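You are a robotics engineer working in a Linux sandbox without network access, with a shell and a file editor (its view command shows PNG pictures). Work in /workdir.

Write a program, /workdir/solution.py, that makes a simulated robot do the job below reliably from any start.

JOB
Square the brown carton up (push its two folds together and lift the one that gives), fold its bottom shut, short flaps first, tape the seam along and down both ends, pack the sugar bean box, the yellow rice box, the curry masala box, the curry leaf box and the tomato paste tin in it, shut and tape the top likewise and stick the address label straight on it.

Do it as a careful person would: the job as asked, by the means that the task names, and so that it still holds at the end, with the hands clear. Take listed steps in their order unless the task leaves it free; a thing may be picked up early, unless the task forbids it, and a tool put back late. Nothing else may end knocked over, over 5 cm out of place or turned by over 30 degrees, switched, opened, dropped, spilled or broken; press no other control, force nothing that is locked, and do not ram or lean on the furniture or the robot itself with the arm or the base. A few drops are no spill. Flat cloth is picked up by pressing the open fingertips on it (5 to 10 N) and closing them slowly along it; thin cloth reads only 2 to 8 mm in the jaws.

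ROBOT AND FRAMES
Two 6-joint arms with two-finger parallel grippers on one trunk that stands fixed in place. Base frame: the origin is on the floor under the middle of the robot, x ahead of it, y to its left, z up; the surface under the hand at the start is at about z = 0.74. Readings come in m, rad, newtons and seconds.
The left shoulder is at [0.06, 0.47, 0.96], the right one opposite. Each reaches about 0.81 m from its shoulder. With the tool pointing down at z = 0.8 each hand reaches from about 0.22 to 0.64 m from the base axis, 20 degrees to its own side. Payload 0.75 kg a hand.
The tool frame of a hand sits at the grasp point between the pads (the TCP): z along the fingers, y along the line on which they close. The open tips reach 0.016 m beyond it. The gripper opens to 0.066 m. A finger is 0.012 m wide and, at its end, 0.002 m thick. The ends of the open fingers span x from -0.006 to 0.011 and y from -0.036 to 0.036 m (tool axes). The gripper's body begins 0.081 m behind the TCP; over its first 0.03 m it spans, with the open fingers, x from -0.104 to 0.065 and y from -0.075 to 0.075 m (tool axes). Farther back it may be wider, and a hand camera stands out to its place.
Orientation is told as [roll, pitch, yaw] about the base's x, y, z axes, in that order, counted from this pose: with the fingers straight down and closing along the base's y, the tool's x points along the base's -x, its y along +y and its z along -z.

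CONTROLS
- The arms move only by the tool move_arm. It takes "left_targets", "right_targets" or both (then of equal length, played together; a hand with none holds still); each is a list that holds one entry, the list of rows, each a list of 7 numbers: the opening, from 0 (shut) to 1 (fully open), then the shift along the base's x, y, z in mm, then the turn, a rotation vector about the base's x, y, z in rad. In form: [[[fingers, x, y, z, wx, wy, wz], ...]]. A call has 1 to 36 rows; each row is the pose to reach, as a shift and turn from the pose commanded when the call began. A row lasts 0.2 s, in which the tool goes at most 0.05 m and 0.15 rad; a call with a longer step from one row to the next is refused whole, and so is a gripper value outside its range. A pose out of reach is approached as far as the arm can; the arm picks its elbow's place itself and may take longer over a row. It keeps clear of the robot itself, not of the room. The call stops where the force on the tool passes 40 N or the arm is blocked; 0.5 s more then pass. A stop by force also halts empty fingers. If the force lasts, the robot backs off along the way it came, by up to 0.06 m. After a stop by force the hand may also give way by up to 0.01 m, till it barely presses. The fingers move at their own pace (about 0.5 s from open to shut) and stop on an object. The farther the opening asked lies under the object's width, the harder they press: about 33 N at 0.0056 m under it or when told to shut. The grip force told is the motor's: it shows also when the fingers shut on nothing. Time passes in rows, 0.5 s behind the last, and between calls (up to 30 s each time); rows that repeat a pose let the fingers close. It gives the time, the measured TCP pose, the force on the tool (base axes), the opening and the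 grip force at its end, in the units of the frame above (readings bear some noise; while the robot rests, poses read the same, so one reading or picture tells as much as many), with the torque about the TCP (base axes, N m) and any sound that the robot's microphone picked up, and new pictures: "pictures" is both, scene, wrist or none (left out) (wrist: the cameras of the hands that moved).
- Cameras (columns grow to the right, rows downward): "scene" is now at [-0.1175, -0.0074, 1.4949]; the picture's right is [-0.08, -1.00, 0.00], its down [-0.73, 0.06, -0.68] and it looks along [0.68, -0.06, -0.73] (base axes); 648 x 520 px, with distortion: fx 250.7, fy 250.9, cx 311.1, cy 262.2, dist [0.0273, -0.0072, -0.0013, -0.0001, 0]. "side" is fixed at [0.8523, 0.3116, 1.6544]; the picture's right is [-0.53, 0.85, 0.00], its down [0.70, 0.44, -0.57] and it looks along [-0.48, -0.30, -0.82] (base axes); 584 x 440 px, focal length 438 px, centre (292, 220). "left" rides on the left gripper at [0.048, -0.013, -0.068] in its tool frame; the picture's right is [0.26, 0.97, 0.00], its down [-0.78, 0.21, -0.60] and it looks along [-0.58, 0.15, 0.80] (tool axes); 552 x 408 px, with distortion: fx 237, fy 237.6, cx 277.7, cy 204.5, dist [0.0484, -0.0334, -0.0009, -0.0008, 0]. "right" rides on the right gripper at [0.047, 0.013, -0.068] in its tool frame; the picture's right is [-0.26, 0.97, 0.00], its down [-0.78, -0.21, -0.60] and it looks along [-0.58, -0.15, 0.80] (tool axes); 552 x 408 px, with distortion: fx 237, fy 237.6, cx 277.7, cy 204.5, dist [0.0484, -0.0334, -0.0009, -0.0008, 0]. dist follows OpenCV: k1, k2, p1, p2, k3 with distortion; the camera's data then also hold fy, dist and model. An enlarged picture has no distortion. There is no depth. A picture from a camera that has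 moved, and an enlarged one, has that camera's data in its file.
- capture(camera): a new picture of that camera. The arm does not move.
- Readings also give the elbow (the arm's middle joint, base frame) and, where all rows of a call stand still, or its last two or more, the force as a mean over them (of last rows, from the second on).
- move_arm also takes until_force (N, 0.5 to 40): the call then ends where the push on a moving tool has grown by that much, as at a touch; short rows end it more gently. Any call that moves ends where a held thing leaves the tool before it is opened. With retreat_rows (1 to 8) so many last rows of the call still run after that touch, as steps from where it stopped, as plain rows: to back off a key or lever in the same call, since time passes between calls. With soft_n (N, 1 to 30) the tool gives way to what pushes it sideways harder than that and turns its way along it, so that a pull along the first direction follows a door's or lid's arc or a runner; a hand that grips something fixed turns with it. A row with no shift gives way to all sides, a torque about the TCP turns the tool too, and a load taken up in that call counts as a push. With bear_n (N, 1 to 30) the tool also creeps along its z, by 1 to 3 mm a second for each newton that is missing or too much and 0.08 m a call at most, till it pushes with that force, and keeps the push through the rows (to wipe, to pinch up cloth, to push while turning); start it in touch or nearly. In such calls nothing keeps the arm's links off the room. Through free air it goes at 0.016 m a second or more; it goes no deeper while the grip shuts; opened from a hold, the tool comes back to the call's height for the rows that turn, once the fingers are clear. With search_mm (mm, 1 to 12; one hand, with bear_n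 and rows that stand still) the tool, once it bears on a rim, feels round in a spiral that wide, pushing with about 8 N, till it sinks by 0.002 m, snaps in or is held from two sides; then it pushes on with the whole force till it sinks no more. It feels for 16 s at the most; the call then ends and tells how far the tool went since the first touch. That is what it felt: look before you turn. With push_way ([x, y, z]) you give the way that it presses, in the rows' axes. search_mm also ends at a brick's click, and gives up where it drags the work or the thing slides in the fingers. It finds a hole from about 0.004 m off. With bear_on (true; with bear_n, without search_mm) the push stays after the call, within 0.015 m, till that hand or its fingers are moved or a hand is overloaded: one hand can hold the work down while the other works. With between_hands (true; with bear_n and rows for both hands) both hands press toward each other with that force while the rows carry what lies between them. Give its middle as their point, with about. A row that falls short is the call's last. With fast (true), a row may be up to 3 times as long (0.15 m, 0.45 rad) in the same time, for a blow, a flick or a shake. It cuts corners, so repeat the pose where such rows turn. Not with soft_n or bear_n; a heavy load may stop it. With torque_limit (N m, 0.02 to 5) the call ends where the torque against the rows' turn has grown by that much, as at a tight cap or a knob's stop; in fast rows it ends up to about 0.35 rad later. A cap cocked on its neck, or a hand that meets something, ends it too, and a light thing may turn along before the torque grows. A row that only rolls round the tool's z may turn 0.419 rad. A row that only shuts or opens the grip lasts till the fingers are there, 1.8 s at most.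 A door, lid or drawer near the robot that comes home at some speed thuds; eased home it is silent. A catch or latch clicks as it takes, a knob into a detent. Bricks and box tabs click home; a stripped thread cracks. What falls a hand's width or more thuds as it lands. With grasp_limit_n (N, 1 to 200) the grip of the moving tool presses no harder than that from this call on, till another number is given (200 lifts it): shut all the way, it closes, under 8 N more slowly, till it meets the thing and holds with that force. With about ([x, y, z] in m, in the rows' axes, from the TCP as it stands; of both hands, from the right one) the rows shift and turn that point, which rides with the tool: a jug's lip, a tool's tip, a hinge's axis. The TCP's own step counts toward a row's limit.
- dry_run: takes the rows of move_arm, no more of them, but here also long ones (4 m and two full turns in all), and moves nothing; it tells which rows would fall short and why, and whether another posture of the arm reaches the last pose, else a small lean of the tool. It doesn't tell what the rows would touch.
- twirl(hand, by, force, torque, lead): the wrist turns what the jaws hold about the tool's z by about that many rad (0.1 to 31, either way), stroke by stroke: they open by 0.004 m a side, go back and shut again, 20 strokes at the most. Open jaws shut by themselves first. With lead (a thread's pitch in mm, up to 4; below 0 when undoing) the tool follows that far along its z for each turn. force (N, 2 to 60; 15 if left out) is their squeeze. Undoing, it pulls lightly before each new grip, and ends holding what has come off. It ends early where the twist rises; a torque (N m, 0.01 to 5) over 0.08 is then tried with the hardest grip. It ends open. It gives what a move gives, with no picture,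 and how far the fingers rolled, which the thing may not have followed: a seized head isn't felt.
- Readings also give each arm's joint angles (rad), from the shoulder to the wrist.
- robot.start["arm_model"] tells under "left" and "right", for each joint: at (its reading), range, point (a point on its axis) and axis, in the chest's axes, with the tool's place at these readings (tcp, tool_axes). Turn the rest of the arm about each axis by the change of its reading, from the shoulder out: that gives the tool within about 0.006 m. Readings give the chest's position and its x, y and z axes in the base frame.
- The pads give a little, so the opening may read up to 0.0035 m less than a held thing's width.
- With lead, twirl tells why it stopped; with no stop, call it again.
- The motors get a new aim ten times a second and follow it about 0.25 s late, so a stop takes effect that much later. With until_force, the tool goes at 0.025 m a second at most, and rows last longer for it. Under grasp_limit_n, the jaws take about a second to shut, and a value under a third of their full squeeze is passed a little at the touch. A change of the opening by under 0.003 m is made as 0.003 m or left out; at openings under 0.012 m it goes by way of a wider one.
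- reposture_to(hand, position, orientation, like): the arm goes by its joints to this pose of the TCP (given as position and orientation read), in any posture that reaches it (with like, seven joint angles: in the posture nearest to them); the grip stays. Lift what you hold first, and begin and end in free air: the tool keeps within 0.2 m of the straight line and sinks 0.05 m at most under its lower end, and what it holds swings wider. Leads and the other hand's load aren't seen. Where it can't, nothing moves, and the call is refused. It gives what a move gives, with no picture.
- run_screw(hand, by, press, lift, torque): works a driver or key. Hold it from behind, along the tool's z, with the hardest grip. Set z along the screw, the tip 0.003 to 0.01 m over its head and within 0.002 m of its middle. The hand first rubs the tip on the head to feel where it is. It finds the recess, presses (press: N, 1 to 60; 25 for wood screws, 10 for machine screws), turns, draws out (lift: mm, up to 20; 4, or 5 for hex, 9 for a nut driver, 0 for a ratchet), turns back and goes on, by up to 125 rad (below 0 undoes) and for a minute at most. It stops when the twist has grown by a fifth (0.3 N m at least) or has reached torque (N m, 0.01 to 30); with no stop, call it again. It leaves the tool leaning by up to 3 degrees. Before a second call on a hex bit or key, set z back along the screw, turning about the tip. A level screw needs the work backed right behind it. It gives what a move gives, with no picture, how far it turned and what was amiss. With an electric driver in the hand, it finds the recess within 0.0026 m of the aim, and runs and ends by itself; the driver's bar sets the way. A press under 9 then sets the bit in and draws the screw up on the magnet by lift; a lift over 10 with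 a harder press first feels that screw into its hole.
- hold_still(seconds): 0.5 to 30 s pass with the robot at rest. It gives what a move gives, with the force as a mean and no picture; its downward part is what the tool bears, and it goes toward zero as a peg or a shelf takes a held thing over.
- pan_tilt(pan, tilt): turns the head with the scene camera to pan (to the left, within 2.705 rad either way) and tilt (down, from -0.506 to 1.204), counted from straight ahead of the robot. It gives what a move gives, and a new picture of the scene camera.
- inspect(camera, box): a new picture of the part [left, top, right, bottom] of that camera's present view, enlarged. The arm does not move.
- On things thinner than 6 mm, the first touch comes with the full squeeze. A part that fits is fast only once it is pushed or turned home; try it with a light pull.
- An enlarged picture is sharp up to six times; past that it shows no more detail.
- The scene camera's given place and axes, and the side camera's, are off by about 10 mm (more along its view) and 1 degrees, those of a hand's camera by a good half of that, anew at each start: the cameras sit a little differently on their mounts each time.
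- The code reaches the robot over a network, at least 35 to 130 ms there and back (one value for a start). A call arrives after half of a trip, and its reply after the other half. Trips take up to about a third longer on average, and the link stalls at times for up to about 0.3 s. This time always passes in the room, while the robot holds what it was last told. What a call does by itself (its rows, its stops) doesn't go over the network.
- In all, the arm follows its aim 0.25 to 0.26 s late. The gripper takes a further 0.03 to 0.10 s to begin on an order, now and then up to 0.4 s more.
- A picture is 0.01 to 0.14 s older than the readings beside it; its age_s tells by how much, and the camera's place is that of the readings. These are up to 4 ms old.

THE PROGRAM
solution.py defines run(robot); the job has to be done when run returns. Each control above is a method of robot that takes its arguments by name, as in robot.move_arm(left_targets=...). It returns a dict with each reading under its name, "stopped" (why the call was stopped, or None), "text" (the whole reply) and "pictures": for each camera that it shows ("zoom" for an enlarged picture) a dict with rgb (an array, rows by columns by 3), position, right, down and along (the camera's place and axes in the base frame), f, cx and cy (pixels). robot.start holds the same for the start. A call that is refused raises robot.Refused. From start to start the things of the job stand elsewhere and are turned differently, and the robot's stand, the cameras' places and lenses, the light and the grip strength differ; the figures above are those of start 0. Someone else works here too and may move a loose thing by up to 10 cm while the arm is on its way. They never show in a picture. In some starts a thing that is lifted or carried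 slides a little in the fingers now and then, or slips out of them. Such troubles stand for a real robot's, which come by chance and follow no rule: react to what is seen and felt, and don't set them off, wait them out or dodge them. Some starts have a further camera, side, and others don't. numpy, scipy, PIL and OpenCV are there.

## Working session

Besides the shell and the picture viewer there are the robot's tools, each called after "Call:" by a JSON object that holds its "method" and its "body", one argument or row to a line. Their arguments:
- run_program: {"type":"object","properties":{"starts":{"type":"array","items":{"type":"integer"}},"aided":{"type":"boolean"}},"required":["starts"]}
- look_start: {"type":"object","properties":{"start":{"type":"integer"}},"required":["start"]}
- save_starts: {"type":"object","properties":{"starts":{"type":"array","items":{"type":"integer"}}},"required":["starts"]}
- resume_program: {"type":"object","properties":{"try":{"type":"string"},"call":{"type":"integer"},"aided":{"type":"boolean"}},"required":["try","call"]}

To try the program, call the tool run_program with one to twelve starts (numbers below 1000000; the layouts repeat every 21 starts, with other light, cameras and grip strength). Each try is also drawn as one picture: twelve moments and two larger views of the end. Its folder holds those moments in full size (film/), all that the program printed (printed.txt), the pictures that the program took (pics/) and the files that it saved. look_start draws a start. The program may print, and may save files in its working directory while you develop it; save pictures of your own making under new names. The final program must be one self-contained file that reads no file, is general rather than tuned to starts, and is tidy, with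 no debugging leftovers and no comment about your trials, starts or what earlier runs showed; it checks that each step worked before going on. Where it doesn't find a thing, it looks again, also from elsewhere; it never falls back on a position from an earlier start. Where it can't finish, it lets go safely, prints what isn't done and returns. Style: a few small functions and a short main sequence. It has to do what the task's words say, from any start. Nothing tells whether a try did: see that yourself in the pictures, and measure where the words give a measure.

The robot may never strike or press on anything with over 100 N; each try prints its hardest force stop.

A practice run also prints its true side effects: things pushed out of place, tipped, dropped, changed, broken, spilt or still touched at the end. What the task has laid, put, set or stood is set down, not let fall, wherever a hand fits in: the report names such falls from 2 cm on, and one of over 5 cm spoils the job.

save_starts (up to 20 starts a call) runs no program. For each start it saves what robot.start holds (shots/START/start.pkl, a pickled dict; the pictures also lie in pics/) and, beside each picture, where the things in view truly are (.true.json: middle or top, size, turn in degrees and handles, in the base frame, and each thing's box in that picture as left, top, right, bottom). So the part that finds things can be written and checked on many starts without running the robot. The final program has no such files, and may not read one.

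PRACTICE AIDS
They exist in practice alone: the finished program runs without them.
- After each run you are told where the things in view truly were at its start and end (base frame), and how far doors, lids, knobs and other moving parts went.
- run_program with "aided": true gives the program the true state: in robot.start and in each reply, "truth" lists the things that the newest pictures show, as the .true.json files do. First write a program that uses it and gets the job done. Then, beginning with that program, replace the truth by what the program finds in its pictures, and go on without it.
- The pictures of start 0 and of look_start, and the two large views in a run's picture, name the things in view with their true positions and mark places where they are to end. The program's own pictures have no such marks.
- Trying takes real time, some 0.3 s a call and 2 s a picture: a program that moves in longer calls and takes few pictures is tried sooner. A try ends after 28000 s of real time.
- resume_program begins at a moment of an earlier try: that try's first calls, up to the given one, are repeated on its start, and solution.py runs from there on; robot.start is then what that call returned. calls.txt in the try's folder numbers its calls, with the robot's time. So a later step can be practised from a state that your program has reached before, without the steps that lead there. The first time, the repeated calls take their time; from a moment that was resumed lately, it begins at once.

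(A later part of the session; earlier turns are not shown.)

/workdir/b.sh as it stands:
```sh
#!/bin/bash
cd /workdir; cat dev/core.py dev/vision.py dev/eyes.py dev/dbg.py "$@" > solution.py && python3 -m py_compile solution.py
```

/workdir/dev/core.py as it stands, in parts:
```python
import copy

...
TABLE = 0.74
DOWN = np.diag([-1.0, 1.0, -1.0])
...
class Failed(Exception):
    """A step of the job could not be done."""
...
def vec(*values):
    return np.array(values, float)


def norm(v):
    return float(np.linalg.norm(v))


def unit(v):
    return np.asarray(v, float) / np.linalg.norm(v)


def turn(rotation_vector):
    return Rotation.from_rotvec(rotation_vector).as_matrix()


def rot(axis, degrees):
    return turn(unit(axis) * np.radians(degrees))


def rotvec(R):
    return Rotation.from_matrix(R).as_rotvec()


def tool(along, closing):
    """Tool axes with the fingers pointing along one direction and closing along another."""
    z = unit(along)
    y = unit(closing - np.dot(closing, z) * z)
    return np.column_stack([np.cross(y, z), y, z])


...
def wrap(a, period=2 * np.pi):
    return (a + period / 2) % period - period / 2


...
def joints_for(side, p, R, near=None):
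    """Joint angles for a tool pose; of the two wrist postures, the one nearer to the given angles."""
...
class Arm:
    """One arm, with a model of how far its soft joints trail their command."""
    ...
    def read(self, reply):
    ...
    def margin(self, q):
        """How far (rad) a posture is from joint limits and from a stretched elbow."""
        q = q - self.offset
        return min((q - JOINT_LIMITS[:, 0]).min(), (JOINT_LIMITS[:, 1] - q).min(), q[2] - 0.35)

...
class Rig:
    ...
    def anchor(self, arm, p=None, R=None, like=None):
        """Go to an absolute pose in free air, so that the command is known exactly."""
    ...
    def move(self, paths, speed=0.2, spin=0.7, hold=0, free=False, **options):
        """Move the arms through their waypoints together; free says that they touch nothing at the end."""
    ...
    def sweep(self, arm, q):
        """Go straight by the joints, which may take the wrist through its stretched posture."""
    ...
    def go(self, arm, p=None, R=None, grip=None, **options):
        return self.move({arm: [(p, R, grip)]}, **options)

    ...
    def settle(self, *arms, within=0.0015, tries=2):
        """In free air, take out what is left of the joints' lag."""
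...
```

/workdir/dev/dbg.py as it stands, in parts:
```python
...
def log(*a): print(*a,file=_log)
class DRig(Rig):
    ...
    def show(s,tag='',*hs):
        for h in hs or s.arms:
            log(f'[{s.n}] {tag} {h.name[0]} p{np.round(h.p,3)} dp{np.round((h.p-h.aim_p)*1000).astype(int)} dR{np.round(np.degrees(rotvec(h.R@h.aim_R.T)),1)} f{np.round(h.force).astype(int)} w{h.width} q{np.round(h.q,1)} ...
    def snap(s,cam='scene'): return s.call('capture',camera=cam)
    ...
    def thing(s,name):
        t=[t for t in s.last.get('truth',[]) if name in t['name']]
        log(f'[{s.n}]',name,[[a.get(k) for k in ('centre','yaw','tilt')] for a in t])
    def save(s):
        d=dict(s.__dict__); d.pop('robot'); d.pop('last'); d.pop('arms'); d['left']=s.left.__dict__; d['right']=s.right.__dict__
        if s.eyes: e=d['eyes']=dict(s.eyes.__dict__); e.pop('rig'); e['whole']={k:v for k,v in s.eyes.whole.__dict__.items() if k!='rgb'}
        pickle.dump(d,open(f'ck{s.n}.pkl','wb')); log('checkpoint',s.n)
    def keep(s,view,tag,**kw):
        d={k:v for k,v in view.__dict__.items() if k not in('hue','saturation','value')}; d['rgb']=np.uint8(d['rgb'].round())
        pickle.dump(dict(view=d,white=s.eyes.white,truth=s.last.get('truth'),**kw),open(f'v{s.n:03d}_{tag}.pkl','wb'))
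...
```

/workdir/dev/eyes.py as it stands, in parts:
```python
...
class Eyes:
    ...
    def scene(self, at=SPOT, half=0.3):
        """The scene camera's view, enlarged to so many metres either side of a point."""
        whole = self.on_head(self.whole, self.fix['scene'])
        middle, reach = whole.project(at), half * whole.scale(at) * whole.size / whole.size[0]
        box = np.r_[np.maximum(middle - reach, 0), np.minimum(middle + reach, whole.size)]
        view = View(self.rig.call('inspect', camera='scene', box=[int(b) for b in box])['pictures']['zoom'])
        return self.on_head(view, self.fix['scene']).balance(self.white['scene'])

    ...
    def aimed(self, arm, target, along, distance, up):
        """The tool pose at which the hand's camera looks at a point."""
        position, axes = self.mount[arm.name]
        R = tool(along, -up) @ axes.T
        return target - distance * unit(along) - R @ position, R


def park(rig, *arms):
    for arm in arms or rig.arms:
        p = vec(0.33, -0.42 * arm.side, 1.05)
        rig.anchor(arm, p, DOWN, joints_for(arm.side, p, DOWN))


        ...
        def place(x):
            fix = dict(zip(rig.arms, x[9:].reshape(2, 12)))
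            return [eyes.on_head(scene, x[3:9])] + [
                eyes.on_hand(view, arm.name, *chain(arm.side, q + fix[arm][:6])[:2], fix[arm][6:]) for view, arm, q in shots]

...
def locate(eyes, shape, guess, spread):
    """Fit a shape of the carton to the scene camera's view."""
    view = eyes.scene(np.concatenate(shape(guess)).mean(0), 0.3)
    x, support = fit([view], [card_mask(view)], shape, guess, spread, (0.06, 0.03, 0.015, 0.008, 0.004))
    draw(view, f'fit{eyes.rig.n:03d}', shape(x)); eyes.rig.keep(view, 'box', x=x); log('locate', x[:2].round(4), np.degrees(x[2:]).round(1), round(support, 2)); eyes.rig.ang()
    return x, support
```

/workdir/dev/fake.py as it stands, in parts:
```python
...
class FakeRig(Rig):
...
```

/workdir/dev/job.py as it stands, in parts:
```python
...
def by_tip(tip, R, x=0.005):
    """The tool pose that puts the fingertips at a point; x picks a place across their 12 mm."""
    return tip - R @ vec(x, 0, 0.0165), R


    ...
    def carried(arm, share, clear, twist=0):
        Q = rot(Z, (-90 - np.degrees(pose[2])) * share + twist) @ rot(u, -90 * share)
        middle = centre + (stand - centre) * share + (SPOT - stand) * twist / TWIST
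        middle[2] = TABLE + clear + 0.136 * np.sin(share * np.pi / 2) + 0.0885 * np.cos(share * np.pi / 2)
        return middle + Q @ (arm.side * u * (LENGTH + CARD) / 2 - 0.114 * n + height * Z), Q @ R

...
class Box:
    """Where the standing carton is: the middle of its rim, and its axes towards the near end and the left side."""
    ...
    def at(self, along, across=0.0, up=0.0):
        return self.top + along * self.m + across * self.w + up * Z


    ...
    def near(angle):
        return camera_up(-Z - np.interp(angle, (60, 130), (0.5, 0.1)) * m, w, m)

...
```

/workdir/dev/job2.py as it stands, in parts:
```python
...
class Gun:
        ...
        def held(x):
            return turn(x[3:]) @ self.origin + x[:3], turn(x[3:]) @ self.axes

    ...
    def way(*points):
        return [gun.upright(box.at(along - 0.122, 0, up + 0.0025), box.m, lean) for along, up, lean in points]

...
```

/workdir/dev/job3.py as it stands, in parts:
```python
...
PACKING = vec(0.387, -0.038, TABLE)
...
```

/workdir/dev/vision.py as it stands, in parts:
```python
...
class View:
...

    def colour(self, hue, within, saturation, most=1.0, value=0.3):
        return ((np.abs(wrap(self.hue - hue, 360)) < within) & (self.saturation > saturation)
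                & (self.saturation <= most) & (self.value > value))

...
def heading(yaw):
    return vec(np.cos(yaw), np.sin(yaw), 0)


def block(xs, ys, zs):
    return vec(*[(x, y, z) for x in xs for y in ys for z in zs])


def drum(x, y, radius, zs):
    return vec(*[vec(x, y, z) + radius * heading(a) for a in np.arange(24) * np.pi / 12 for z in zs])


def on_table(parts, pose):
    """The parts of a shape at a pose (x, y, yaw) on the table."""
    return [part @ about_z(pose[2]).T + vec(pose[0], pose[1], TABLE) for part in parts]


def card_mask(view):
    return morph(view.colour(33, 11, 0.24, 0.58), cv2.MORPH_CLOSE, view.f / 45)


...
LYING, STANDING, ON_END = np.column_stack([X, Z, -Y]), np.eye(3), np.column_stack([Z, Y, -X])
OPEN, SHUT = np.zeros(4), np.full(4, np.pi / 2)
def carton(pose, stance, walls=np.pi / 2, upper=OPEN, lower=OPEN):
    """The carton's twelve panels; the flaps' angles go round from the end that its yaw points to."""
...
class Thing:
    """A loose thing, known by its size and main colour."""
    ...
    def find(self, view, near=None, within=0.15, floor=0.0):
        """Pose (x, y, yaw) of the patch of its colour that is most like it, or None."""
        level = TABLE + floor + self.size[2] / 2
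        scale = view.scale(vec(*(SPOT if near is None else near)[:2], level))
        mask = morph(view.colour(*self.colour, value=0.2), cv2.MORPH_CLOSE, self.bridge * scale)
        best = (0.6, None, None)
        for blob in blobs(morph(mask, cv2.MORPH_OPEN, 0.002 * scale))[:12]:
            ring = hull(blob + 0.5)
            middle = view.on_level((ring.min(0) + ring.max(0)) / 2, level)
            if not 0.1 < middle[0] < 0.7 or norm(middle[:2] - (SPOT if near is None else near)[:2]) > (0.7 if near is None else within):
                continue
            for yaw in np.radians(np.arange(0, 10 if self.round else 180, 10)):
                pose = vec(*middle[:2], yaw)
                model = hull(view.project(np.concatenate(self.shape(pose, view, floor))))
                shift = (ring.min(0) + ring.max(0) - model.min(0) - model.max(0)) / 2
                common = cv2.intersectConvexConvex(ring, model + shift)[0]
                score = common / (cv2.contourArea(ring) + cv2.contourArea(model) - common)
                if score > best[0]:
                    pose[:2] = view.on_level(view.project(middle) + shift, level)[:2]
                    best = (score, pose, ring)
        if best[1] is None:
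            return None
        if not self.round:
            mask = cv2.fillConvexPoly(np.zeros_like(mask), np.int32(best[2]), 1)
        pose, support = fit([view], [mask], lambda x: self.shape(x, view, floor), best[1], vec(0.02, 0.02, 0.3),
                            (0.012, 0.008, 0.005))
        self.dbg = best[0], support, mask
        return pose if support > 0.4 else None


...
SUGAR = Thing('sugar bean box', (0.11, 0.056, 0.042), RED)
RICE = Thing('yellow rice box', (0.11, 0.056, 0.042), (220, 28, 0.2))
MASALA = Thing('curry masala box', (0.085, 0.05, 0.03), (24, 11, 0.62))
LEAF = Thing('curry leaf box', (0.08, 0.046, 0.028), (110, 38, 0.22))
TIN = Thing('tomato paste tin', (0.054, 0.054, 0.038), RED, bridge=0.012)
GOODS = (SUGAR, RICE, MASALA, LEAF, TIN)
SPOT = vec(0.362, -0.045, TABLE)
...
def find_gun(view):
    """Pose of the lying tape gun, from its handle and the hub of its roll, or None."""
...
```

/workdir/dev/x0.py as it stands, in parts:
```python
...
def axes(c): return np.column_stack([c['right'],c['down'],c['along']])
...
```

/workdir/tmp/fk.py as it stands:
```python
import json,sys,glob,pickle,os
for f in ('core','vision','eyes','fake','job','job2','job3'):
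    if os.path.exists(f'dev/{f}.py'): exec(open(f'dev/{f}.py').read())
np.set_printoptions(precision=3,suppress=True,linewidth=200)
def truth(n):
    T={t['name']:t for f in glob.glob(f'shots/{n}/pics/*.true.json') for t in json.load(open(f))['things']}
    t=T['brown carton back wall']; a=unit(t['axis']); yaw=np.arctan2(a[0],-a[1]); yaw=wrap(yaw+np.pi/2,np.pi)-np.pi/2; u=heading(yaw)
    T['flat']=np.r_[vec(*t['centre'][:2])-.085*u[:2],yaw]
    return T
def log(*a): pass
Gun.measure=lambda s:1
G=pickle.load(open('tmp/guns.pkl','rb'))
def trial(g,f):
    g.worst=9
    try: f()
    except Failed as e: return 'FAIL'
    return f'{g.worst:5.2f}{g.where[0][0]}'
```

View /workdir/tmp/m.png

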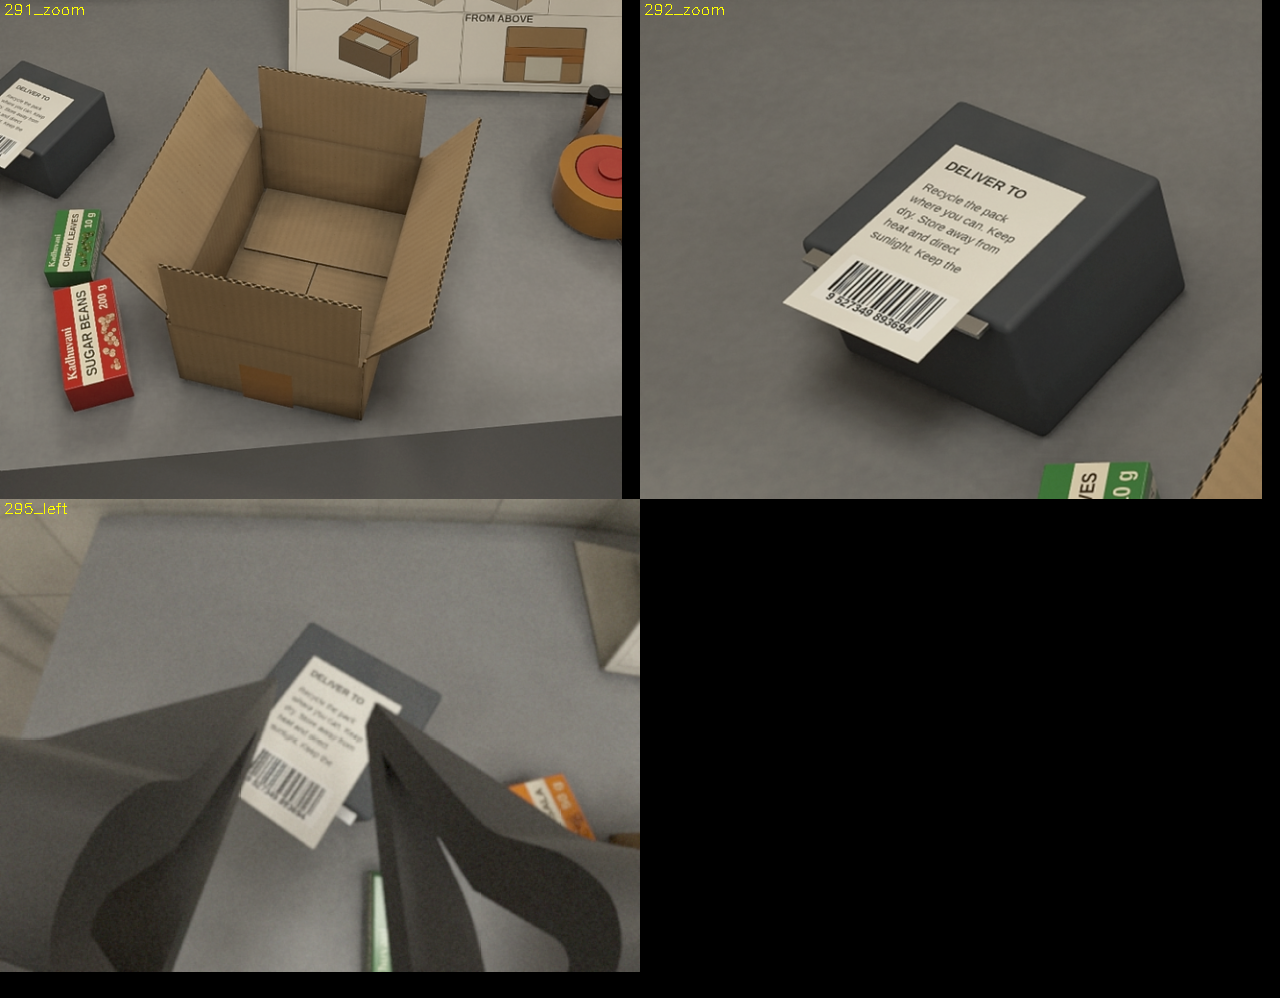

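```bash
cd /workdir; cat dev/fake.py tmp/o.py; sed -i 's/^import copy$/import copy\nimport itertools/' dev/core.py
cat > dev/job4.py <<'E'


# ---------------------------------------------------------------- packing

def lattice(*spans, step=0.013):
    return block(*[np.linspace(a, b, int((b - a) / step) + 2) for a, b in spans])


HAND = np.concatenate([lattice((-0.035, 0.035), (-0.075, 0.075), (-0.105, -0.07)),
                       lattice((-0.104, -0.04), (-0.022, 0.022), (-0.13, -0.081)),
                       lattice((0.035, 0.065), (-0.025, 0.025), (-0.1, -0.06)),
                       lattice((-0.035, 0.035), (-0.035, 0.035), (-0.22, -0.11), step=0.03)])


def hand_points(opening):
    """Points that fill the hand, in its tool axes."""
    return np.concatenate([HAND] + [block((-0.001 - 0.4 * d, 0.005, 0.011 + 0.2 * d), (opening / 2, opening / 2 + 0.003 + 0.4 * d), (0.0165 - d,))
                                    * [1, s, 1] for d in np.arange(0, 0.08, 0.007) for s in (1, -1)])


def clearance(points, solids):
    """Least distance of points from blocks; below zero inside one."""
    edges = solids[:, [4, 2, 1]] - solids[:, :1]
    size = np.linalg.norm(edges, axis=2)
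    out = np.abs((points - solids.mean(1)[:, None]) @ (edges / size[..., None]).transpose(0, 2, 1)) - size[:, None] / 2
    return (np.linalg.norm(np.maximum(out, 0), axis=2) + np.minimum(out.max(2), 0)).min()


def free_way(arm, options, solids, opening, carried, first):
    """Of tool poses (cost, position, axes), a cheap one with room, and a straight way up from it: (room, poses).

    carried gives the points of the thing in the hand for such a pose."""
    hand = hand_points(opening)

    def reached(p, R):
        return arm.margin(joints_for(arm.side, p, R)) > 0.07

    ranked = sorted(((min(clearance(p + hand @ R.T, solids), 0.01), cost, p, R) for cost, p, R in options if reached(p, R)),
                    key=lambda o: o[1] - o[0])
    best = (-1, None)
    for room, cost, p, R in ranked[:25]:
        points = np.concatenate([p + hand @ R.T, carried(p, R)])
        for slope in [0 * X] + [s * heading(a) for s in (0.12, 0.25, 0.6) for a in np.arange(8) * np.pi / 4]:
            start = -first * R[:, 2]
            shifts = start + np.linspace(0, 0.975 - p[2] - start[2], 14)[:, None] * (Z + slope)
            least = room
            for shift in shifts[1:]:
                if least - cost <= best[0] or not reached(p + shift, R):
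                    break
                least = min(least, clearance(points + shift, solids))
            else:
                if least - cost > best[0] + 0.0005:
                    best = (least - cost, least, [(p + shifts[-1], R), (p + start, R), (p, R)])
    return best[1:] if best[1] is not None else (-1, None)


def leaning(yaw, tilt, roll):
    """Tool axes closing across a heading, leant by tilt towards the heading and rolled about it."""
    a = heading(yaw)
    return rot(a, roll) @ tool(-Z - np.tan(np.radians(tilt)) * a, np.cross(a, Z))


def grasps(size, pose, tilts):
    for yaw, tilt, roll, off in itertools.product(pose[2] + np.radians(range(0, 360, 30 if size[0] == size[1] else 180)), tilts,
                                                  (0, 7, -7, 14, -14), (0,) if size[0] == size[1] else (0, 0.012, -0.012)):
        tip = vec(*pose[:2], TABLE + 0.43 * size[2]) + off * heading(yaw)
        yield (0.0001 * abs(tilt - 12) + 0.0002 * abs(roll) + 0.2 * abs(off), *by_tip(tip, leaning(yaw, tilt, roll)))


def solid(size, pose, floor=0.0):
    return on_table([block((-size[0] / 2, size[0] / 2), (-size[1] / 2, size[1] / 2), (floor, floor + size[2]))], pose)[0]


def filling(size, pose, floor=0.0):
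    if size[0] == size[1]:
        return drum(*pose[:2], size[0] / 2, TABLE + floor + np.linspace(0, size[2], 4))
    return on_table([lattice((-size[0] / 2, size[0] / 2), (-size[1] / 2, size[1] / 2), (floor, floor + size[2]))], pose)[0]


FEEDER = [block((-0.036, 0.085), (-0.06, 0.06), (0, 0.075)), block((-0.057, 0), (-0.038, 0.038), (0.073, 0.077))]
GUN = [block((-0.066, 0.245), (-0.05, 0.012), (0, 0.055)), block((0.069, 0.179), (0, 0.082), (0, 0.055))]
STAND = block((-0.3, 0.17), (-0.7, 0.7), (0.6, 0.83))
E
cat > tmp/p1.py <<'E'
exec(open('tmp/fk.py').read()); exec(open('dev/job4.py').read())
import time
L,R=Arm('left',-1),Arm('right',1)
box=np.r_[PACKING[:2],np.radians(160)]
for n in range(20):
    T=truth(n); P={th:np.r_[T[th.name]['centre'][:2],np.radians(T[th.name]['yaw'])] for th in GOODS if th.name in T}
    t=T['address label']; lab=np.r_[t['centre'][:2],np.radians(t['yaw']+90)]
    fixed=carton(box,STANDING,upper=np.radians([0,-34,0,-34]),lower=SHUT)+on_table(FEEDER,lab)+on_table(GUN,G[n])+[STAND]
    s=f'{n:2d}'; t0=time.time()
    for th in list(P):
        pose=P.pop(th); solids=np.array(fixed+[solid(o.size,q) for o,q in P.items()]); out=''
        for tilts in ((12,4,20),(-30,-20,-10,0,30)):
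            res=[(free_way(a,grasps(th.size,pose,tilts),solids,.066,lambda p,R:filling(th.size,pose),.025),a) for a in (L,R)]
            (room,way),a=max(res,key=lambda r:r[0][0])
            if way: 
                Rr=way[0][1]; out+=f' {a.name[0]}{room*1000:3.0f} t{np.degrees(np.arctan2(-Rr[2,0],-Rr[2,2])):3.0f} r{np.degrees(np.arcsin(abs(Rr[2,1]))):2.0f}'
            else: out+=' none'
            if room>.003: break
        s+=' |'+out+(f' !{pose[:2].round(2)}' if room<=.003 else '')
    print(s,round(time.time()-t0))
E
python3 tmp/p1.py
```

```text
# offline reach check: python3 dev/fake.py  (exec this, then call job functions with FakeRig())
import builtins
def log(*a): print(*a)
class FakeRobot:
    Refused=RuntimeError
class FakeRig(Rig):
    def __init__(s):
        s.left,s.right=Arm('left',-1),Arm('right',1); s.arms=(s.left,s.right); s.k={}; s.n=0; s.worst=9; s.robot=FakeRobot()
        for a in s.arms: s.anchor(a,vec(.33,-.42*a.side,1.05),DOWN,np.zeros(6)+[.2,0,1.5,0,1.5,0]); a.force=np.zeros(3); a.width=.003
    def put(s,a,q):
        a.aim_at(q); a.q=q; a.p,a.R=a.aim_p,a.aim_R; m=a.margin(q)
        if m<s.worst: s.worst=m; s.where=(a.name,a.p.round(3),q.round(2))
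    def anchor(s,a,p=None,R=None,like=None): s.put(a,joints_for(a.side,a.aim_p if p is None else p,a.aim_R if R is None else R,a.q if like is None else like))
    def play(s,rows,**o):
        for a in rows:
            for q,g,w in rows[a]: s.put(a,q); a.grip=g
        return True
    def move(s,paths,**o): o['free']=False; return Rig.move(s,paths,**o)
    def settle(s,*a,**k): pass
    def call(s,*a,**k): pass
    def __getattr__(s,n):
        if n in('call','snap','ang','show','save','zoom','thing'): return lambda *a,**k:None
        raise AttributeError(n)
import copy,pickle,time,sys,glob,os
exec(open('dev/core.py').read()); exec(open('dev/vision.py').read())
np.set_printoptions(precision=3,suppress=True,linewidth=200)
def getv(f,cam='scene'):
    d=pickle.load(open(f,'rb')); v=View.__new__(View); v.__dict__.update(d['view']); v.rgb=np.float32(v.rgb); v.balance(d['white'][cam]); return v,d
def overlay(v,mask=None,parts=None):
    im=np.clip(v.rgb*1.2,0,255).astype(np.uint8)[...,::-1].copy()
    if mask is not None: cv2.drawContours(im,cv2.findContours(np.uint8(mask),cv2.RETR_LIST,cv2.CHAIN_APPROX_NONE)[0],-1,(0,255,0),1)
    if parts is not None:
        for p in v.project(outline(v,parts)[0]@np.concatenate(parts)): cv2.circle(im,tuple(int(a) for a in p),1,(255,0,255),-1)
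    return im
def sheet(ims,cols,W=480,name='tmp/m.png'):
    H=int(W*.76); ims=[cv2.resize(i,(W,H),interpolation=cv2.INTER_AREA) for i in ims]
    while len(ims)%cols: ims.append(ims[0]*0)
    cv2.imwrite(name,np.vstack([np.hstack(ims[i:i+cols]) for i in range(0,len(ims),cols)]))
 0 | l 10 t 20 r14 | l 10 t 12 r 0 | l -2 t 12 r 0 l -2 t 30 r 0 ![0.52 0.07] | l 10 t 12 r 0 | r 10 t 12 r 0 2
 1 | l 10 t 12 r 0 | l 10 t 12 r 0 | l 10 t 12 r 0 | l 10 t 12 r 0 | r  9 t  4 r 0 2
 2 | l 10 t 12 r 0 | l 10 t 12 r 0 | l 10 t 12 r 0 | l 10 t 12 r 0 | r 10 t 12 r 0 1
 3 | l 10 t 12 r 0 | l 10 t 12 r 0 | l 10 t 12 r 0 | l 10 t 12 r 0 | r 10 t 12 r 0 1
 4 | l 10 t 12 r 0 | l 10 t 12 r 0 | none none ![0.59 0.07] | l 10 t 12 r 0 | r 10 t 12 r 0 1
 5 | l 10 t 12 r 0 | l 10 t 12 r 0 | l 10 t 12 r 0 | l 10 t 12 r 0 | r 10 t 12 r 0 1
 6 | l 10 t 12 r 0 | l 10 t 12 r 0 | l 10 t 12 r 0 | l 10 t 12 r 0 | r 10 t 12 r 0 1
 7 | l 10 t 12 r 0 | l 10 t 12 r 0 | l  2 t 20 r 7 l 10 t 30 r 0 | l 10 t 12 r 0 | r 10 t 12 r 0 1
 8 | l 10 t 12 r 0 | l 10 t 12 r 0 | l 10 t 12 r 7 | l 10 t 12 r 7 | r 10 t 12 r 0 1
 9 | l 10 t 12 r 0 | l 10 t 12 r 0 | l 10 t 12 r 0 | l 10 t 12 r 0 | r 10 t 12 r 0 1
10 | l 10 t 12 r 0 | l 10 t 12 r 0 | l 10 t 20 r 0 | l 10 t 12 r 0 | r 10 t 12 r 0 1
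11 | l 10 t 12 r 0 | l 10 t 12 r 0 | l 10 t 12 r 0 | l 10 t  4 r 7 | r 10 t 12 r 0 1
12 | l 10 t 12 r 0 | l 10 t 20 r 0 | l 10 t 12 r 0 | l 10 t 12 r 0 | r 10 t 12 r 0 1
13 | l 10 t 12 r 0 | l 10 t 12 r 7 | l 10 t 20 r 0 | r  6 t 20 r 7 | r 10 t 12 r 0 2
14 | l 10 t 12 r 0 | l 10 t 12 r 0 | none none ![0.63 0.12] | l  8 t 20 r14 | r 10 t 12 r 0 1
15 | l  3 t 12 r 7 l  7 t 30 r 0 | l 10 t 12 r 0 | l  9 t 12 r 7 | l 10 t 12 r 0 | r 10 t 12 r 0 3
16 | l 10 t 12 r 0 | l 10 t 12 r 0 | none none ![0.66 0.18] | l 10 t 20 r14 | r -2 t 12 r 0 r -2 t -0 r 0 ![ 0.23 -0.13] 3
17 | l 10 t 12 r 0 | l 10 t 12 r 0 | l 10 t 12 r 0 | l 10 t 12 r 0 | r 10 t 12 r 0 1
18 | l 10 t 12 r 0 | l 10 t 12 r 0 | l 10 t 12 r 0 | l 10 t 12 r 0 | r 10 t 12 r 0 1
19 | l 10 t 12 r 0 | l 10 t 12 r 0 | none none ![0.66 0.2 ] | l 10 t 20 r 7 | r 10 t 12 r 0 1
```

```bash
cd /workdir; python3 - <<'E'
import re
s=open('dev/vision.py').read()
s=s.replace("view.colour(*self.colour, value=0.2)","view.colour(*self.colour)").replace("most=1.0, value=0.3):","most=1.0, value=0.2):")
s=s.replace("view.colour(33, 11, 0.24, 0.58)","view.colour(33, 11, 0.24, 0.58, 0.3)")
s+='''

LABEL = Thing('address label', (0.114, 0.076, 0.001), (0, 181, -1, 0.25, 1.3), bridge=0.012)
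FEEDER_TOP = 0.0745


def find_label(view):
    """Pose of the label on its feeder, heading away from its free end, or None."""
    pose = LABEL.find(view, vec(0.58, 0.28), 0.25, FEEDER_TOP)
    return None if pose is None else vec(*pose[:2], wrap(pose[2], np.pi))
'''
open('dev/vision.py','w').write(s)
s=open('dev/job4.py').read()
s=s[:s.index('def grasps(')]+'''def solid(size, pose, floor=0.0):
    return on_table([block((-size[0] / 2, size[0] / 2), (-size[1] / 2, size[1] / 2), (floor, floor + size[2]))], pose)[0]


def filling(thing, pose):
    """Points that fill a thing on the table."""
    length, width, height = thing.size
    if thing.round:
        return drum(*pose[:2], width / 2, TABLE + np.linspace(0, height, 4))
    return on_table([lattice((-length / 2, length / 2), (-width / 2, width / 2), (0, height))], pose)[0]


def plan_grasp(rig, thing, pose, solids):
    """(room, way down, arm) for the better hand."""
    yaws = pose[2] + np.radians(range(0, 360, 30 if thing.round else 180))
    options = [(0.0001 * abs(tilt - 10) + 0.0002 * abs(roll) + 0.2 * abs(off),
                *by_tip(vec(*pose[:2], TABLE + 0.45 * thing.size[2]) + off * heading(yaw), leaning(yaw, tilt, roll)))
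               for yaw, tilt, roll, off in itertools.product(yaws, (10, 3, 18, 26), (0, 7, -7, 14, -14),
                                                             (0,) if thing.round else (0, 0.012, -0.012))]
    return max(((*free_way(arm, options, solids, 0.066, lambda p, R: filling(thing, pose), 0.025), arm) for arm in rig.arms),
               key=lambda plan: plan[0])


def plan_drop(arm, thing, held, slot, box, solids):
    """(room, way down) to set a thing crosswise at a point of the carton; held gives its points in the tool's axes."""
    options = []
    for way, tilt, roll, off in itertools.product((1, -1), (-4, 3, 10, 17), range(-20, 21, 4), (0, 0.005, -0.005, 0.01, -0.01)):
        R = leaning(box.pose[2] + way * np.pi / 2, tilt, roll)
        points = held @ R.T
        p = slot + off * box.w - vec(*points.mean(0)[:2], points[:, 2].min())
        options.append((0.3 * (np.ptp(points[:, 2]) - thing.size[2]) + 0.3 * abs(off), p, R))
    return free_way(arm, options, solids, min(thing.size[1] + 0.01, 0.066), lambda p, R: p + held @ R.T, 0)


def plan_nudge(rig, thing, pose, solids):
    """(way, arm) for a push with the shut fingers that brings a thing to where it can be gripped, or None."""
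    aims = []
    for quarter, distance in itertools.product(range(4), (0.035, 0.06)):
        way = heading(pose[2] + quarter * np.pi / 2)
        goal = pose + distance * way
        if goal[0] >= min(pose[0], 0.31) and abs(goal[1]) < 0.45 and clearance(filling(thing, goal), solids) > 0.003:
            aims.append((max(plan_grasp(rig, thing, goal, solids)[0], -0.01) - 0.03 * distance, distance, thing.size[quarter % 2] / 2, way))
    for _, distance, half, way in sorted(aims, key=lambda aim: -aim[0]):
        for arm, back in itertools.product(rig.arms, (0.012, 0.025, 0.035)):
            tip = vec(*pose[:2], TABLE + 0.01) - (half + back) * way
            options = [(0.0001 * np.hypot(tilt, roll), *by_tip(tip, leaning(yaw, tilt, roll))) for yaw, tilt, roll in
                       itertools.product(np.radians(range(0, 360, 30)), (-15, 0, 15, 30), (0, 15, -15, 30, -30))]
            stroke = (distance + back - 0.004) * way
            hand = hand_points(0)
            options = [(cost, p, R) for cost, p, R in options if arm.margin(joints_for(arm.side, p + stroke, R)) > 0.07
                       and clearance(p + stroke + hand @ R.T, solids) > 0.003]
            room, down = free_way(arm, options, np.r_[solids, [solid(thing.size, pose)]], 0, lambda p, R: p[None], 0)
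            if room > 0.003:
                p, R = down[-1]
                return down + [(p + stroke, R), (p + stroke - 0.006 * way, R)], arm


FEEDER = [block((-0.036, 0.085), (-0.06, 0.06), (0, 0.075)), block((-0.057, 0), (-0.038, 0.038), (0.073, 0.077))]
GUN = [block((-0.066, 0.245), (-0.05, 0.012), (0, 0.055)), block((0.069, 0.179), (0, 0.082), (0, 0.055))]
STAND = block((-0.3, 0.17), (-0.7, 0.7), (0.6, 0.83))
SLOTS = {SUGAR: (0.058, -0.005, 0, 0), RICE: (-0.014, -0.008, 0, 0.018), MASALA: (0.06, -0.003, 0.042, 0),
         LEAF: (-0.01, 0.026, 0.042, 0.014), TIN: (-0.012, -0.046, 0.042, 0.016)}
'''
open('dev/job4.py','w').write(s)
E
cat > tmp/p1.py <<'E'
exec(open('tmp/fk.py').read()); exec(open('dev/job4.py').read())
import time
g=FakeRig(); L,R=g.arms
def desc(way):
    Rr=way[-1][1]; return f't{np.degrees(np.arctan2(-Rr[2,0],-Rr[2,2])):3.0f} r{np.degrees(np.arcsin(Rr[2,1])):3.0f}'
box=np.r_[PACKING[:2],np.radians(160)]
for n in (0,4,7,14,15,16,19):
    T=truth(n); P={th:np.r_[T[th.name]['centre'][:2],np.radians(T[th.name]['yaw'])] for th in GOODS if th.name in T}
    t=T['address label']; lab=np.r_[t['centre'][:2],np.radians(t['yaw']+90)]
    fixed=carton(box,STANDING,upper=np.radians([0,-34,0,-34]),lower=SHUT)+on_table(FEEDER,lab)+on_table(GUN,G[n])+[STAND]
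    s=f'{n:2d}'; t0=time.time()
    for th in list(P):
        pose=P.pop(th); solids=np.array(fixed+[solid(o.size,q) for o,q in P.items()]); s+=' |'
        for k in range(3):
            room,way,a=plan_grasp(g,th,pose,solids)
            s+=f' {a.name[0]}{room*1000:3.0f} '+desc(way) if way else ' none'
            if room>.003: break
            r=plan_nudge(g,th,pose,solids)
            if r is None: s+=' NONUDGE'; break
            d=r[0][-2][0]-r[0][-3][0]; s+=f' [nudge {d[:2].round(3)} {desc(r[0])}]'; pose=pose+unit(d)*(norm(d)-.012)
    print(s,round(time.time()-t0))
for dx,dy,yaw in ((0,0,160),(.01,-.015,158),(-.01,.015,163)):
    b=Box(box+[dx,dy,np.radians(yaw-160)],.1025); solids=np.array(carton(b.pose,STANDING,upper=np.radians([0,-34,0,-34]),lower=SHUT))
    for a in g.arms:
        s=a.name[0]
        for th,(m,w,up,_) in SLOTS.items():
            p,Rr=by_tip(vec(0,0,TABLE+.45*th.size[2]),leaning(0,10,0)); held=(filling(th,np.zeros(3))-p)@Rr
            room,way=plan_drop(a,th,held,b.at(m,w,up-.093),b,solids)
            s+=f' | {room*1000:3.0f} {desc(way)} w{(way[-1][0]+way[-1][1]@held.mean(0)-b.top)@b.w*1000:4.0f} {way[-1][1][:,0]@b.w:+.0f}' if way else ' | none'
        print(s)
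E
python3 tmp/p1.py
```

```text
 0 | l 10 t 26 r 14 | l 10 t 10 r  0 | l -2 t 18 r -0 NONUDGE | l 10 t 10 r  0 | r 10 t 10 r  0 8
 4 | l 10 t 10 r  0 | l 10 t 10 r  0 | none [nudge [-0.015 -0.04 ] t 30 r-15] none [nudge [-0.015 -0.04 ] t 30 r-30] none NONUDGE | l 10 t 10 r  0 | r 10 t 10 r  0 10
 7 | l 10 t 10 r -0 | l 10 t 10 r  0 | l 10 t 26 r -0 | l 10 t 10 r -0 | r 10 t 10 r  0 1
14 | l 10 t 10 r -0 | l 10 t 10 r  0 | none [nudge [-0.045 -0.033] t 30 r-30] l -2 t 26 r-14 [nudge [-0.045 -0.033] t-15 r-30] l -2 t 10 r-14 [nudge [ 0.025 -0.035] t  0 r-30] | l 10 t 26 r-14 | r 10 t 10 r  0 10
15 | l  6 t 26 r  0 | l 10 t 10 r -0 | l 10 t 10 r  7 | l 10 t 10 r -0 | r 10 t 10 r -0 2
16 | l 10 t 10 r -0 | l 10 t 10 r -0 | none [nudge [0.031 0.029] t 30 r 15] none [nudge [0.031 0.029] t 30 r 30] none NONUDGE | l 10 t 26 r -7 | r -2 t 10 r  0 NONUDGE 17
19 | l 10 t 10 r  0 | l 10 t 10 r -0 | none [nudge [0.005 0.056] t 15 r 30] l -5 t 10 r 14 NONUDGE | l 10 t 26 r 14 | r 10 t 10 r  0 4
l |   7 t 10 r-16 w  -5 +1 |  10 t 10 r  4 w  -8 +1 |  10 t 10 r-20 w  -3 +1 |  10 t 10 r -8 w  26 -1 |  10 t 17 r  4 w -46 +1
r |  10 t 10 r-16 w  -5 +1 |  10 t 10 r -0 w  -8 +1 |  10 t 10 r-16 w  -3 +1 |  10 t 10 r -0 w  26 -1 |   8 t 10 r -0 w -46 +1
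l |  -2 t 10 r  0 w  -5 +1 |  10 t 10 r  8 w  -3 +1 |   1 t 10 r -4 w  -3 +1 |  10 t 10 r-16 w  26 -1 |  10 t 17 r 12 w -46 +1
r |  10 t 10 r-16 w  -5 +1 |  10 t 10 r  0 w  -8 +1 |  10 t 10 r 16 w  -3 -1 |  10 t 10 r -0 w  26 -1 |   8 t 10 r  0 w -46 +1
l |  10 t 10 r-16 w  -5 +1 |  10 t 10 r -0 w  -8 +1 |  10 t 10 r-16 w  -3 +1 |  10 t 10 r -4 w  26 -1 |  10 t 17 r -0 w -46 +1
r |  10 t 10 r-16 w  -5 +1 |  10 t 10 r -0 w  -8 +1 |  10 t 10 r-16 w  -3 +1 |  10 t 10 r -0 w  26 -1 |   8 t 10 r -0 w -46 +1
```

```bash
cd /workdir; python3 - <<'E'
s=open('dev/job4.py').read()
a,b=s.index('def free_way('),s.index('def leaning(')
s=s[:a]+'''def free_way(arm, options, solids, opening, first):
    """(room, poses) of a way down to one of the options: (cost, position, axes, held points in the tool's axes)."""
    hand = hand_points(opening)
    slopes = [0 * X] + [s * heading(a) for s in (0.15, 0.4) for a in np.arange(8) * np.pi / 4]

    def room_at(p, R, points):
        return clearance(p + points @ R.T, solids) if arm.margin(joints_for(arm.side, p, R)) > 0.07 else -1

    ranked = sorted(((min(room_at(p, R, hand), 0.01), cost, p, R, held) for cost, p, R, held in options), key=lambda o: o[1] - o[0])
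    best = (-0.02, -1, None)
    for room, cost, p, R, held in ranked[:20]:
        start, points = p - first * R[:, 2], np.r_[hand, held]
        inward = np.cross(Z, vec(0.06, -0.47 * arm.side, 0) - p)
        for lean, slope in itertools.product((0, 12, 24), slopes):
            way, least = [], room
            for t in np.linspace(0, 1, 13)[1:]:
                if least - cost > best[0] + 0.0005:
                    way.append((start + t * (0.975 - start[2]) * (Z + slope), rot(inward, lean * t) @ R))
                    least = min(least, room_at(*way[-1], points))
            if least - cost > best[0] + 0.0005:
                best = (least - cost, least, [way[-1], (start, R), (p, R)])
    return best[1:]


'''+s[b:]
a,b=s.index('def plan_grasp('),s.index('FEEDER = [')
s=s[:a]+'''def plan_grasp(rig, thing, pose, solids):
    """(room, way down, arm) for the better hand."""
    options, points = [], filling(thing, pose)
    for yaw, tilt, roll, off in itertools.product(pose[2] + np.radians(range(0, 360, 30 if thing.round else 180)), (10, 2, 18, 26),
                                                  range(-24, 25, 6), (0,) if thing.round else (0, 0.012, -0.012)):
        level = max(0.45 * thing.size[2], 0.004 + 0.036 * np.sin(np.radians(abs(roll))))
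        p, R = by_tip(vec(*pose[:2], TABLE + level) + off * heading(yaw), leaning(yaw, tilt, roll))
        options.append((0.0001 * abs(tilt - 10) + 0.00001 * roll ** 2 + 0.2 * abs(off), p, R, (points - p) @ R))
    return max(((*free_way(arm, options, solids, 0.066, 0.02), arm) for arm in rig.arms), key=lambda plan: plan[0])


def plan_drop(arm, thing, held, slot, box, solids):
    """(room, way down) to set a held thing crosswise on a point in the carton."""
    options = []
    for way, tilt, roll, off in itertools.product((1, -1), (-4, 3, 10, 17), range(-20, 21, 4), (0, 0.005, -0.005, 0.01, -0.01)):
        R = leaning(box.pose[2] + way * np.pi / 2, tilt, roll)
        points = held @ R.T
        p = slot + off * box.w - vec(*points.mean(0)[:2], points[:, 2].min())
        options.append((0.3 * (np.ptp(points[:, 2]) - thing.size[2]) + 0.3 * abs(off), p, R, held))
    return free_way(arm, options, solids, min(thing.size[1] + 0.01, 0.066), 0)


'''+s[b:]
open('dev/job4.py','w').write(s)
s=open('tmp/p1.py').read()
a,b=s.index("        for k in range(3):"),s.index("    print(s,round")
s=s[:a]+'''        room,way,a=plan_grasp(g,th,pose,solids)
        s+=f' {a.name[0]}{room*1000:3.0f} '+desc(way) if way else ' none'
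'''+s[b:]
open('tmp/p1.py','w').write(s)
E
python3 tmp/p1.py; cat > tmp/p2.py <<'E'
exec(open('tmp/fk.py').read()); exec(open('dev/job4.py').read())
A=[]
for n in range(20):
    T=truth(n); b=Box(np.r_[PACKING[:2],np.radians(160)],0); s=''
    for th in GOODS:
        t=T[th.name]; P=filling(th,np.r_[t['centre'][:2],np.radians(t['yaw'])]); A.append(P)
        zone=np.array([solid((.34,.27,.2),np.r_[b.at(.03)[:2],b.pose[2]])]); d=clearance(P,zone)
        e=min(np.linalg.norm(P[:,:2]-c,axis=1).min() for c in np.linspace((np.clip(T['flat'][0]-.07,.285,.345),-.025),SPOT[:2],5))
        if d<0 or e<.165: s+=f' {th.name[:12]} {d:.3f} {e:.3f} {t["centre"][:2]} y{t["yaw"]}'
    print(n,T['flat'][:2],s)
A=np.concatenate(A); print(A.min(0),A.max(0))
E
python3 tmp/p2.py
```

```text
 0 | l 10 t 26 r 12 | l 10 t 10 r  0 | l -2 t 10 r -6 | l 10 t 10 r  0 | r 10 t 10 r  0 2
 4 | l 10 t 10 r  0 | l 10 t 10 r  0 | l  5 t 26 r 18 | l 10 t 10 r  0 | r 10 t 10 r  0 2
 7 | l 10 t 10 r -0 | l 10 t 10 r  0 | l 10 t 26 r -0 | l 10 t 10 r -0 | r 10 t 10 r  0 2
14 | l 10 t 10 r -0 | l 10 t 10 r  0 | l 10 t 26 r-18 | l 10 t 26 r-18 | r 10 t 10 r  0 2
15 | l  4 t 18 r  6 | l 10 t 10 r -0 | l 10 t 10 r  6 | l 10 t 10 r -0 | r 10 t 10 r -0 3
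16 | l 10 t 10 r -0 | l 10 t 10 r -0 | l  8 t 26 r-18 | l  9 t 26 r -6 | r -1 t 10 r  6 2
19 | l 10 t 10 r  0 | l 10 t 10 r -0 | l  9 t 10 r 18 | l 10 t 26 r 12 | r 10 t 10 r  0 2
l |  10 t 10 r-16 w  -5 +1 |  10 t 10 r  4 w  -8 +1 |  10 t 10 r-16 w  -3 +1 |  10 t 10 r -8 w  26 -1 |  10 t 17 r  4 w -46 +1
r |  10 t 10 r-16 w  -5 +1 |  10 t 10 r -0 w  -8 +1 |  10 t 10 r-16 w  -3 +1 |  10 t 10 r -0 w  26 -1 |   8 t 10 r -0 w -46 +1
l |   4 t 10 r-12 w   0 +1 |  10 t 10 r  8 w  -3 +1 |   8 t 17 r-16 w  -3 +1 |  10 t 10 r-16 w  26 -1 |  10 t 17 r 12 w -46 +1
r |  10 t 10 r-16 w  -5 +1 |  10 t 10 r  0 w  -8 +1 |  10 t 10 r 16 w  -3 -1 |  10 t 10 r -0 w  26 -1 |   8 t 10 r  0 w -46 +1
l |  10 t 10 r-16 w  -5 +1 |  10 t 10 r -0 w  -8 +1 |  10 t 10 r-16 w  -3 +1 |  10 t 10 r -4 w  26 -1 |  10 t 17 r -0 w -46 +1
r |  10 t 10 r-16 w  -5 +1 |  10 t 10 r -0 w  -8 +1 |  10 t 10 r-16 w  -3 +1 |  10 t 10 r -0 w  26 -1 |   8 t 10 r -0 w -46 +1
0 [ 0.364 -0.113]  sugar bean b -0.027 0.138 [0.329, 0.158] y20.0 curry masala -0.030 0.148 [0.521, 0.071] y15.0
1 [0.426 0.04 ] 
2 [ 0.375 -0.095] 
3 [ 0.316 -0.025] 
4 [ 0.368 -0.105]  curry masala -0.007 0.206 [0.588, 0.07] y70.0
5 [0.464 0.001] 
6 [ 0.378 -0.138] 
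7 [ 0.346 -0.058] 
8 [ 0.404 -0.013] 
9 [ 0.49  -0.067] 
10 [ 0.323 -0.049] 
11 [ 0.376 -0.01 ] 
12 [ 0.406 -0.057] 
13 [ 0.379 -0.129] 
14 [0.424 0.023] 
15 [ 0.51  -0.124] 
16 [ 0.425 -0.013]  tomato paste -0.025 0.126 [0.231, -0.127] y149.0
17 [ 0.342 -0.011] 
18 [ 0.456 -0.016] 
19 [0.426 0.008] 
[ 0.203 -0.462  0.74 ] [0.71  0.54  0.782]
```

```bash
cd /workdir; python3 - <<'E'
s=open('dev/job4.py').read()
s=s.replace('''STAND = block((-0.3, 0.17), (-0.7, 0.7), (0.6, 0.83))''','''STAND = block((-0.3, 0.17), (-0.7, 0.7), (0.6, 0.83))
FLOOR = 0.0075''')
s+='''

class Bench:
    """What lies on the table besides the carton, and the moves that carry the goods."""

    def __init__(self, rig, eyes):
        self.rig, self.eyes = rig, eyes
        self.goods = {}

    def views(self, near, half):
        """Views of a place from the head and from a hand, and then of the whole table."""
        rig, eyes = self.rig, self.eyes
        places = [vec(x, y, TABLE) for y in (0.36, 0.12, -0.36, -0.12) for x in (0.33, 0.56)]
        for stage in ([] if near is None else [vec(*near[:2], TABLE)], places):
            for at in stage:
                yield eyes.scene(at, half), at
            for at in stage:
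                arm = rig.left if at[1] > -0.05 else rig.right
                out = unit(at - vec(0.06, -0.47 * arm.side, TABLE))
                poses = [eyes.aimed(arm, at - 0.08 * out, lean * out - Z, 0.4, out) for lean in (0.2, 0.5, 0.8)]
                park(rig, *[a for a in rig.arms if a is not arm])
                rig.sweep(arm, max((joints_for(arm.side, *pose) for pose in poses), key=lambda q: min(arm.margin(q), 0.1)))
                yield eyes.hand(arm), at
            park(rig)

    def seek(self, thing):
        for view, at in self.views(self.goods.get(thing), 0.2):
            pose = thing.find(view, at, 0.2)
            if pose is not None:
                self.goods[thing] = pose
                return pose
        raise Failed(f'the {thing.name} was not found')

    def solids(self, parts, without):
        return np.array([*parts, STAND, *on_table(FEEDER, self.label), *on_table(GUN, self.gun),
                         *(solid(thing.size, pose) for thing, pose in self.goods.items() if thing is not without)])

    def holds(self, arm, thing):
        return abs(arm.width - thing.size[1]) < 0.009

    def pick(self, thing, parts):
        """Take a thing off the table; gives the arm and the thing's points in the tool's axes."""
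        rig = self.rig
        pose = self.seek(thing)
        for _ in range(5):
            room, way, arm = plan_grasp(rig, thing, pose, self.solids(parts, thing))
            log(thing.name, pose, arm.name, round(room, 4)); rig.snap(); rig.thing(thing.name)
            if room < -0.004:
                raise Failed(f'there is no room to grip the {thing.name}')
            park(rig, *[a for a in rig.arms if a is not arm])
            rig.go(arm, grip=1.0)
            rig.sweep(arm, joints_for(arm.side, *way[0]))
            for t in (0, 0.5, 0.75):
                rig.go(arm, way[0][0] + t * (way[1][0] - way[0][0]), turn(t * rotvec(way[1][1] @ way[0][1].T)) @ way[0][1], speed=0.1, free=True)
                v = self.eyes.hand(arm); seen = thing.find(v, pose, 0.13); rig.keep(v, 'hand', pose=pose, name=thing.name); log('  seen', t, seen, thing.dbg[:2])
            rig.go(arm, *way[1], speed=0.08, free=True)
            rig.settle(arm)
            rig.go(arm, *way[2], speed=0.05)
            rig.show('down', arm)
            rig.go(arm, grip=0, hold=5, grasp_limit_n=12)
            rig.show('shut', arm)
            held = (filling(thing, pose) - arm.p) @ arm.R
            rig.move({arm: way[1::-1]}, speed=0.1)
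            rig.snap(); rig.thing(thing.name); rig.show('up', arm)
            return arm, held

    def lay(self, arm, thing, way, slide=0 * X):
        """Set the held thing down by a way, after sliding it along just above its place."""
        rig = self.rig
        p, R = way[-1]
        rig.sweep(arm, joints_for(arm.side, *way[0]))
        rig.go(arm, p + 0.005 * Z, R, speed=0.08, free=True)
        rig.settle(arm)
        rig.snap(); rig.thing(thing.name); rig.show('low', arm)
        rig.move({arm: [(p + slide + 0.004 * Z,), (p + slide - 0.001 * Z,)]}, speed=0.03)
        rig.show('set', arm)
        rig.go(arm, grip=min((thing.size[1] + 0.009) / 0.066, 1), hold=3, grasp_limit_n=200)
        rig.move({arm: [(p + slide + 0.03 * Z,), way[0]]}, speed=0.08)


def find_open(eyes, guess):
    x = locate(eyes, opened, guess, vec(0.03, 0.03, 0.15, 0.3, 0.3))[0]
    return x


def opened(x):
    return carton(x, STANDING, upper=vec(0, x[3], 0, x[4]), lower=SHUT)


def pack(rig, eyes, bench, x):
    for thing, (along, across, up, slide) in SLOTS.items():
        box = Box(x[:3], FLOOR)
        arm, held = bench.pick(thing, opened(x))
        room, way = plan_drop(arm, thing, held, box.at(along, across, up), box, np.array(opened(x)))
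        log('drop', round(room, 4))
        bench.lay(arm, thing, way, slide * box.m)
        del bench.goods[thing]
        park(rig, arm)
        x = find_open(eyes, x)
        log(*[(t['name'][:12], ((vec(*t['centre']) - box.top) @ np.c_[box.m, box.w, Z]).round(3), t['yaw'], t['tilt']) for t in rig.last['truth'] if t['name'] in [g.name for g in GOODS] and norm(vec(*t['centre']) - box.top) < .13])
    return x
'''
open('dev/job4.py','w').write(s)
s=open('dev/eyes.py').read()
s=s.replace('''        rig.anchor(arm, p, DOWN, joints_for(arm.side, p, DOWN))''','''        if norm(arm.aim_p - p) > 0.001:
            rig.anchor(arm, p, DOWN, joints_for(arm.side, p, DOWN))''')
open('dev/eyes.py','w').write(s)
E
cat > dev/f6.py <<'E'
def run(robot):
    g=DRig(robot,'058_start0/ck246'); eyes=g.eyes; L,R=g.arms
    b=Bench(g,eyes); b.label=find_label(eyes.scene(vec(.58,.28,.8),.25)); b.gun=find_gun(eyes.scene(vec(.42,-.36,TABLE),.3)); log(b.label,b.gun)
    b.goods={SUGAR:vec(.33,.17,.2),RICE:vec(.28,.33,.9),MASALA:vec(.52,.07,.26),LEAF:vec(.45,.2,0),TIN:vec(.25,-.4,0)}
    x=pack(g,eyes,b,g.k['box']); g.k['box']=x; g.k['label']=b.label; g.k['gun']=b.gun; g.save()
E
sed -i 's#cat dev/core.py dev/vision.py dev/eyes.py dev/dbg.py#cat dev/core.py dev/vision.py dev/eyes.py dev/dbg.py dev/job.py dev/job[2-9].py#' b.sh; ./b.sh dev/f6.py
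```

```text
(no output)
```

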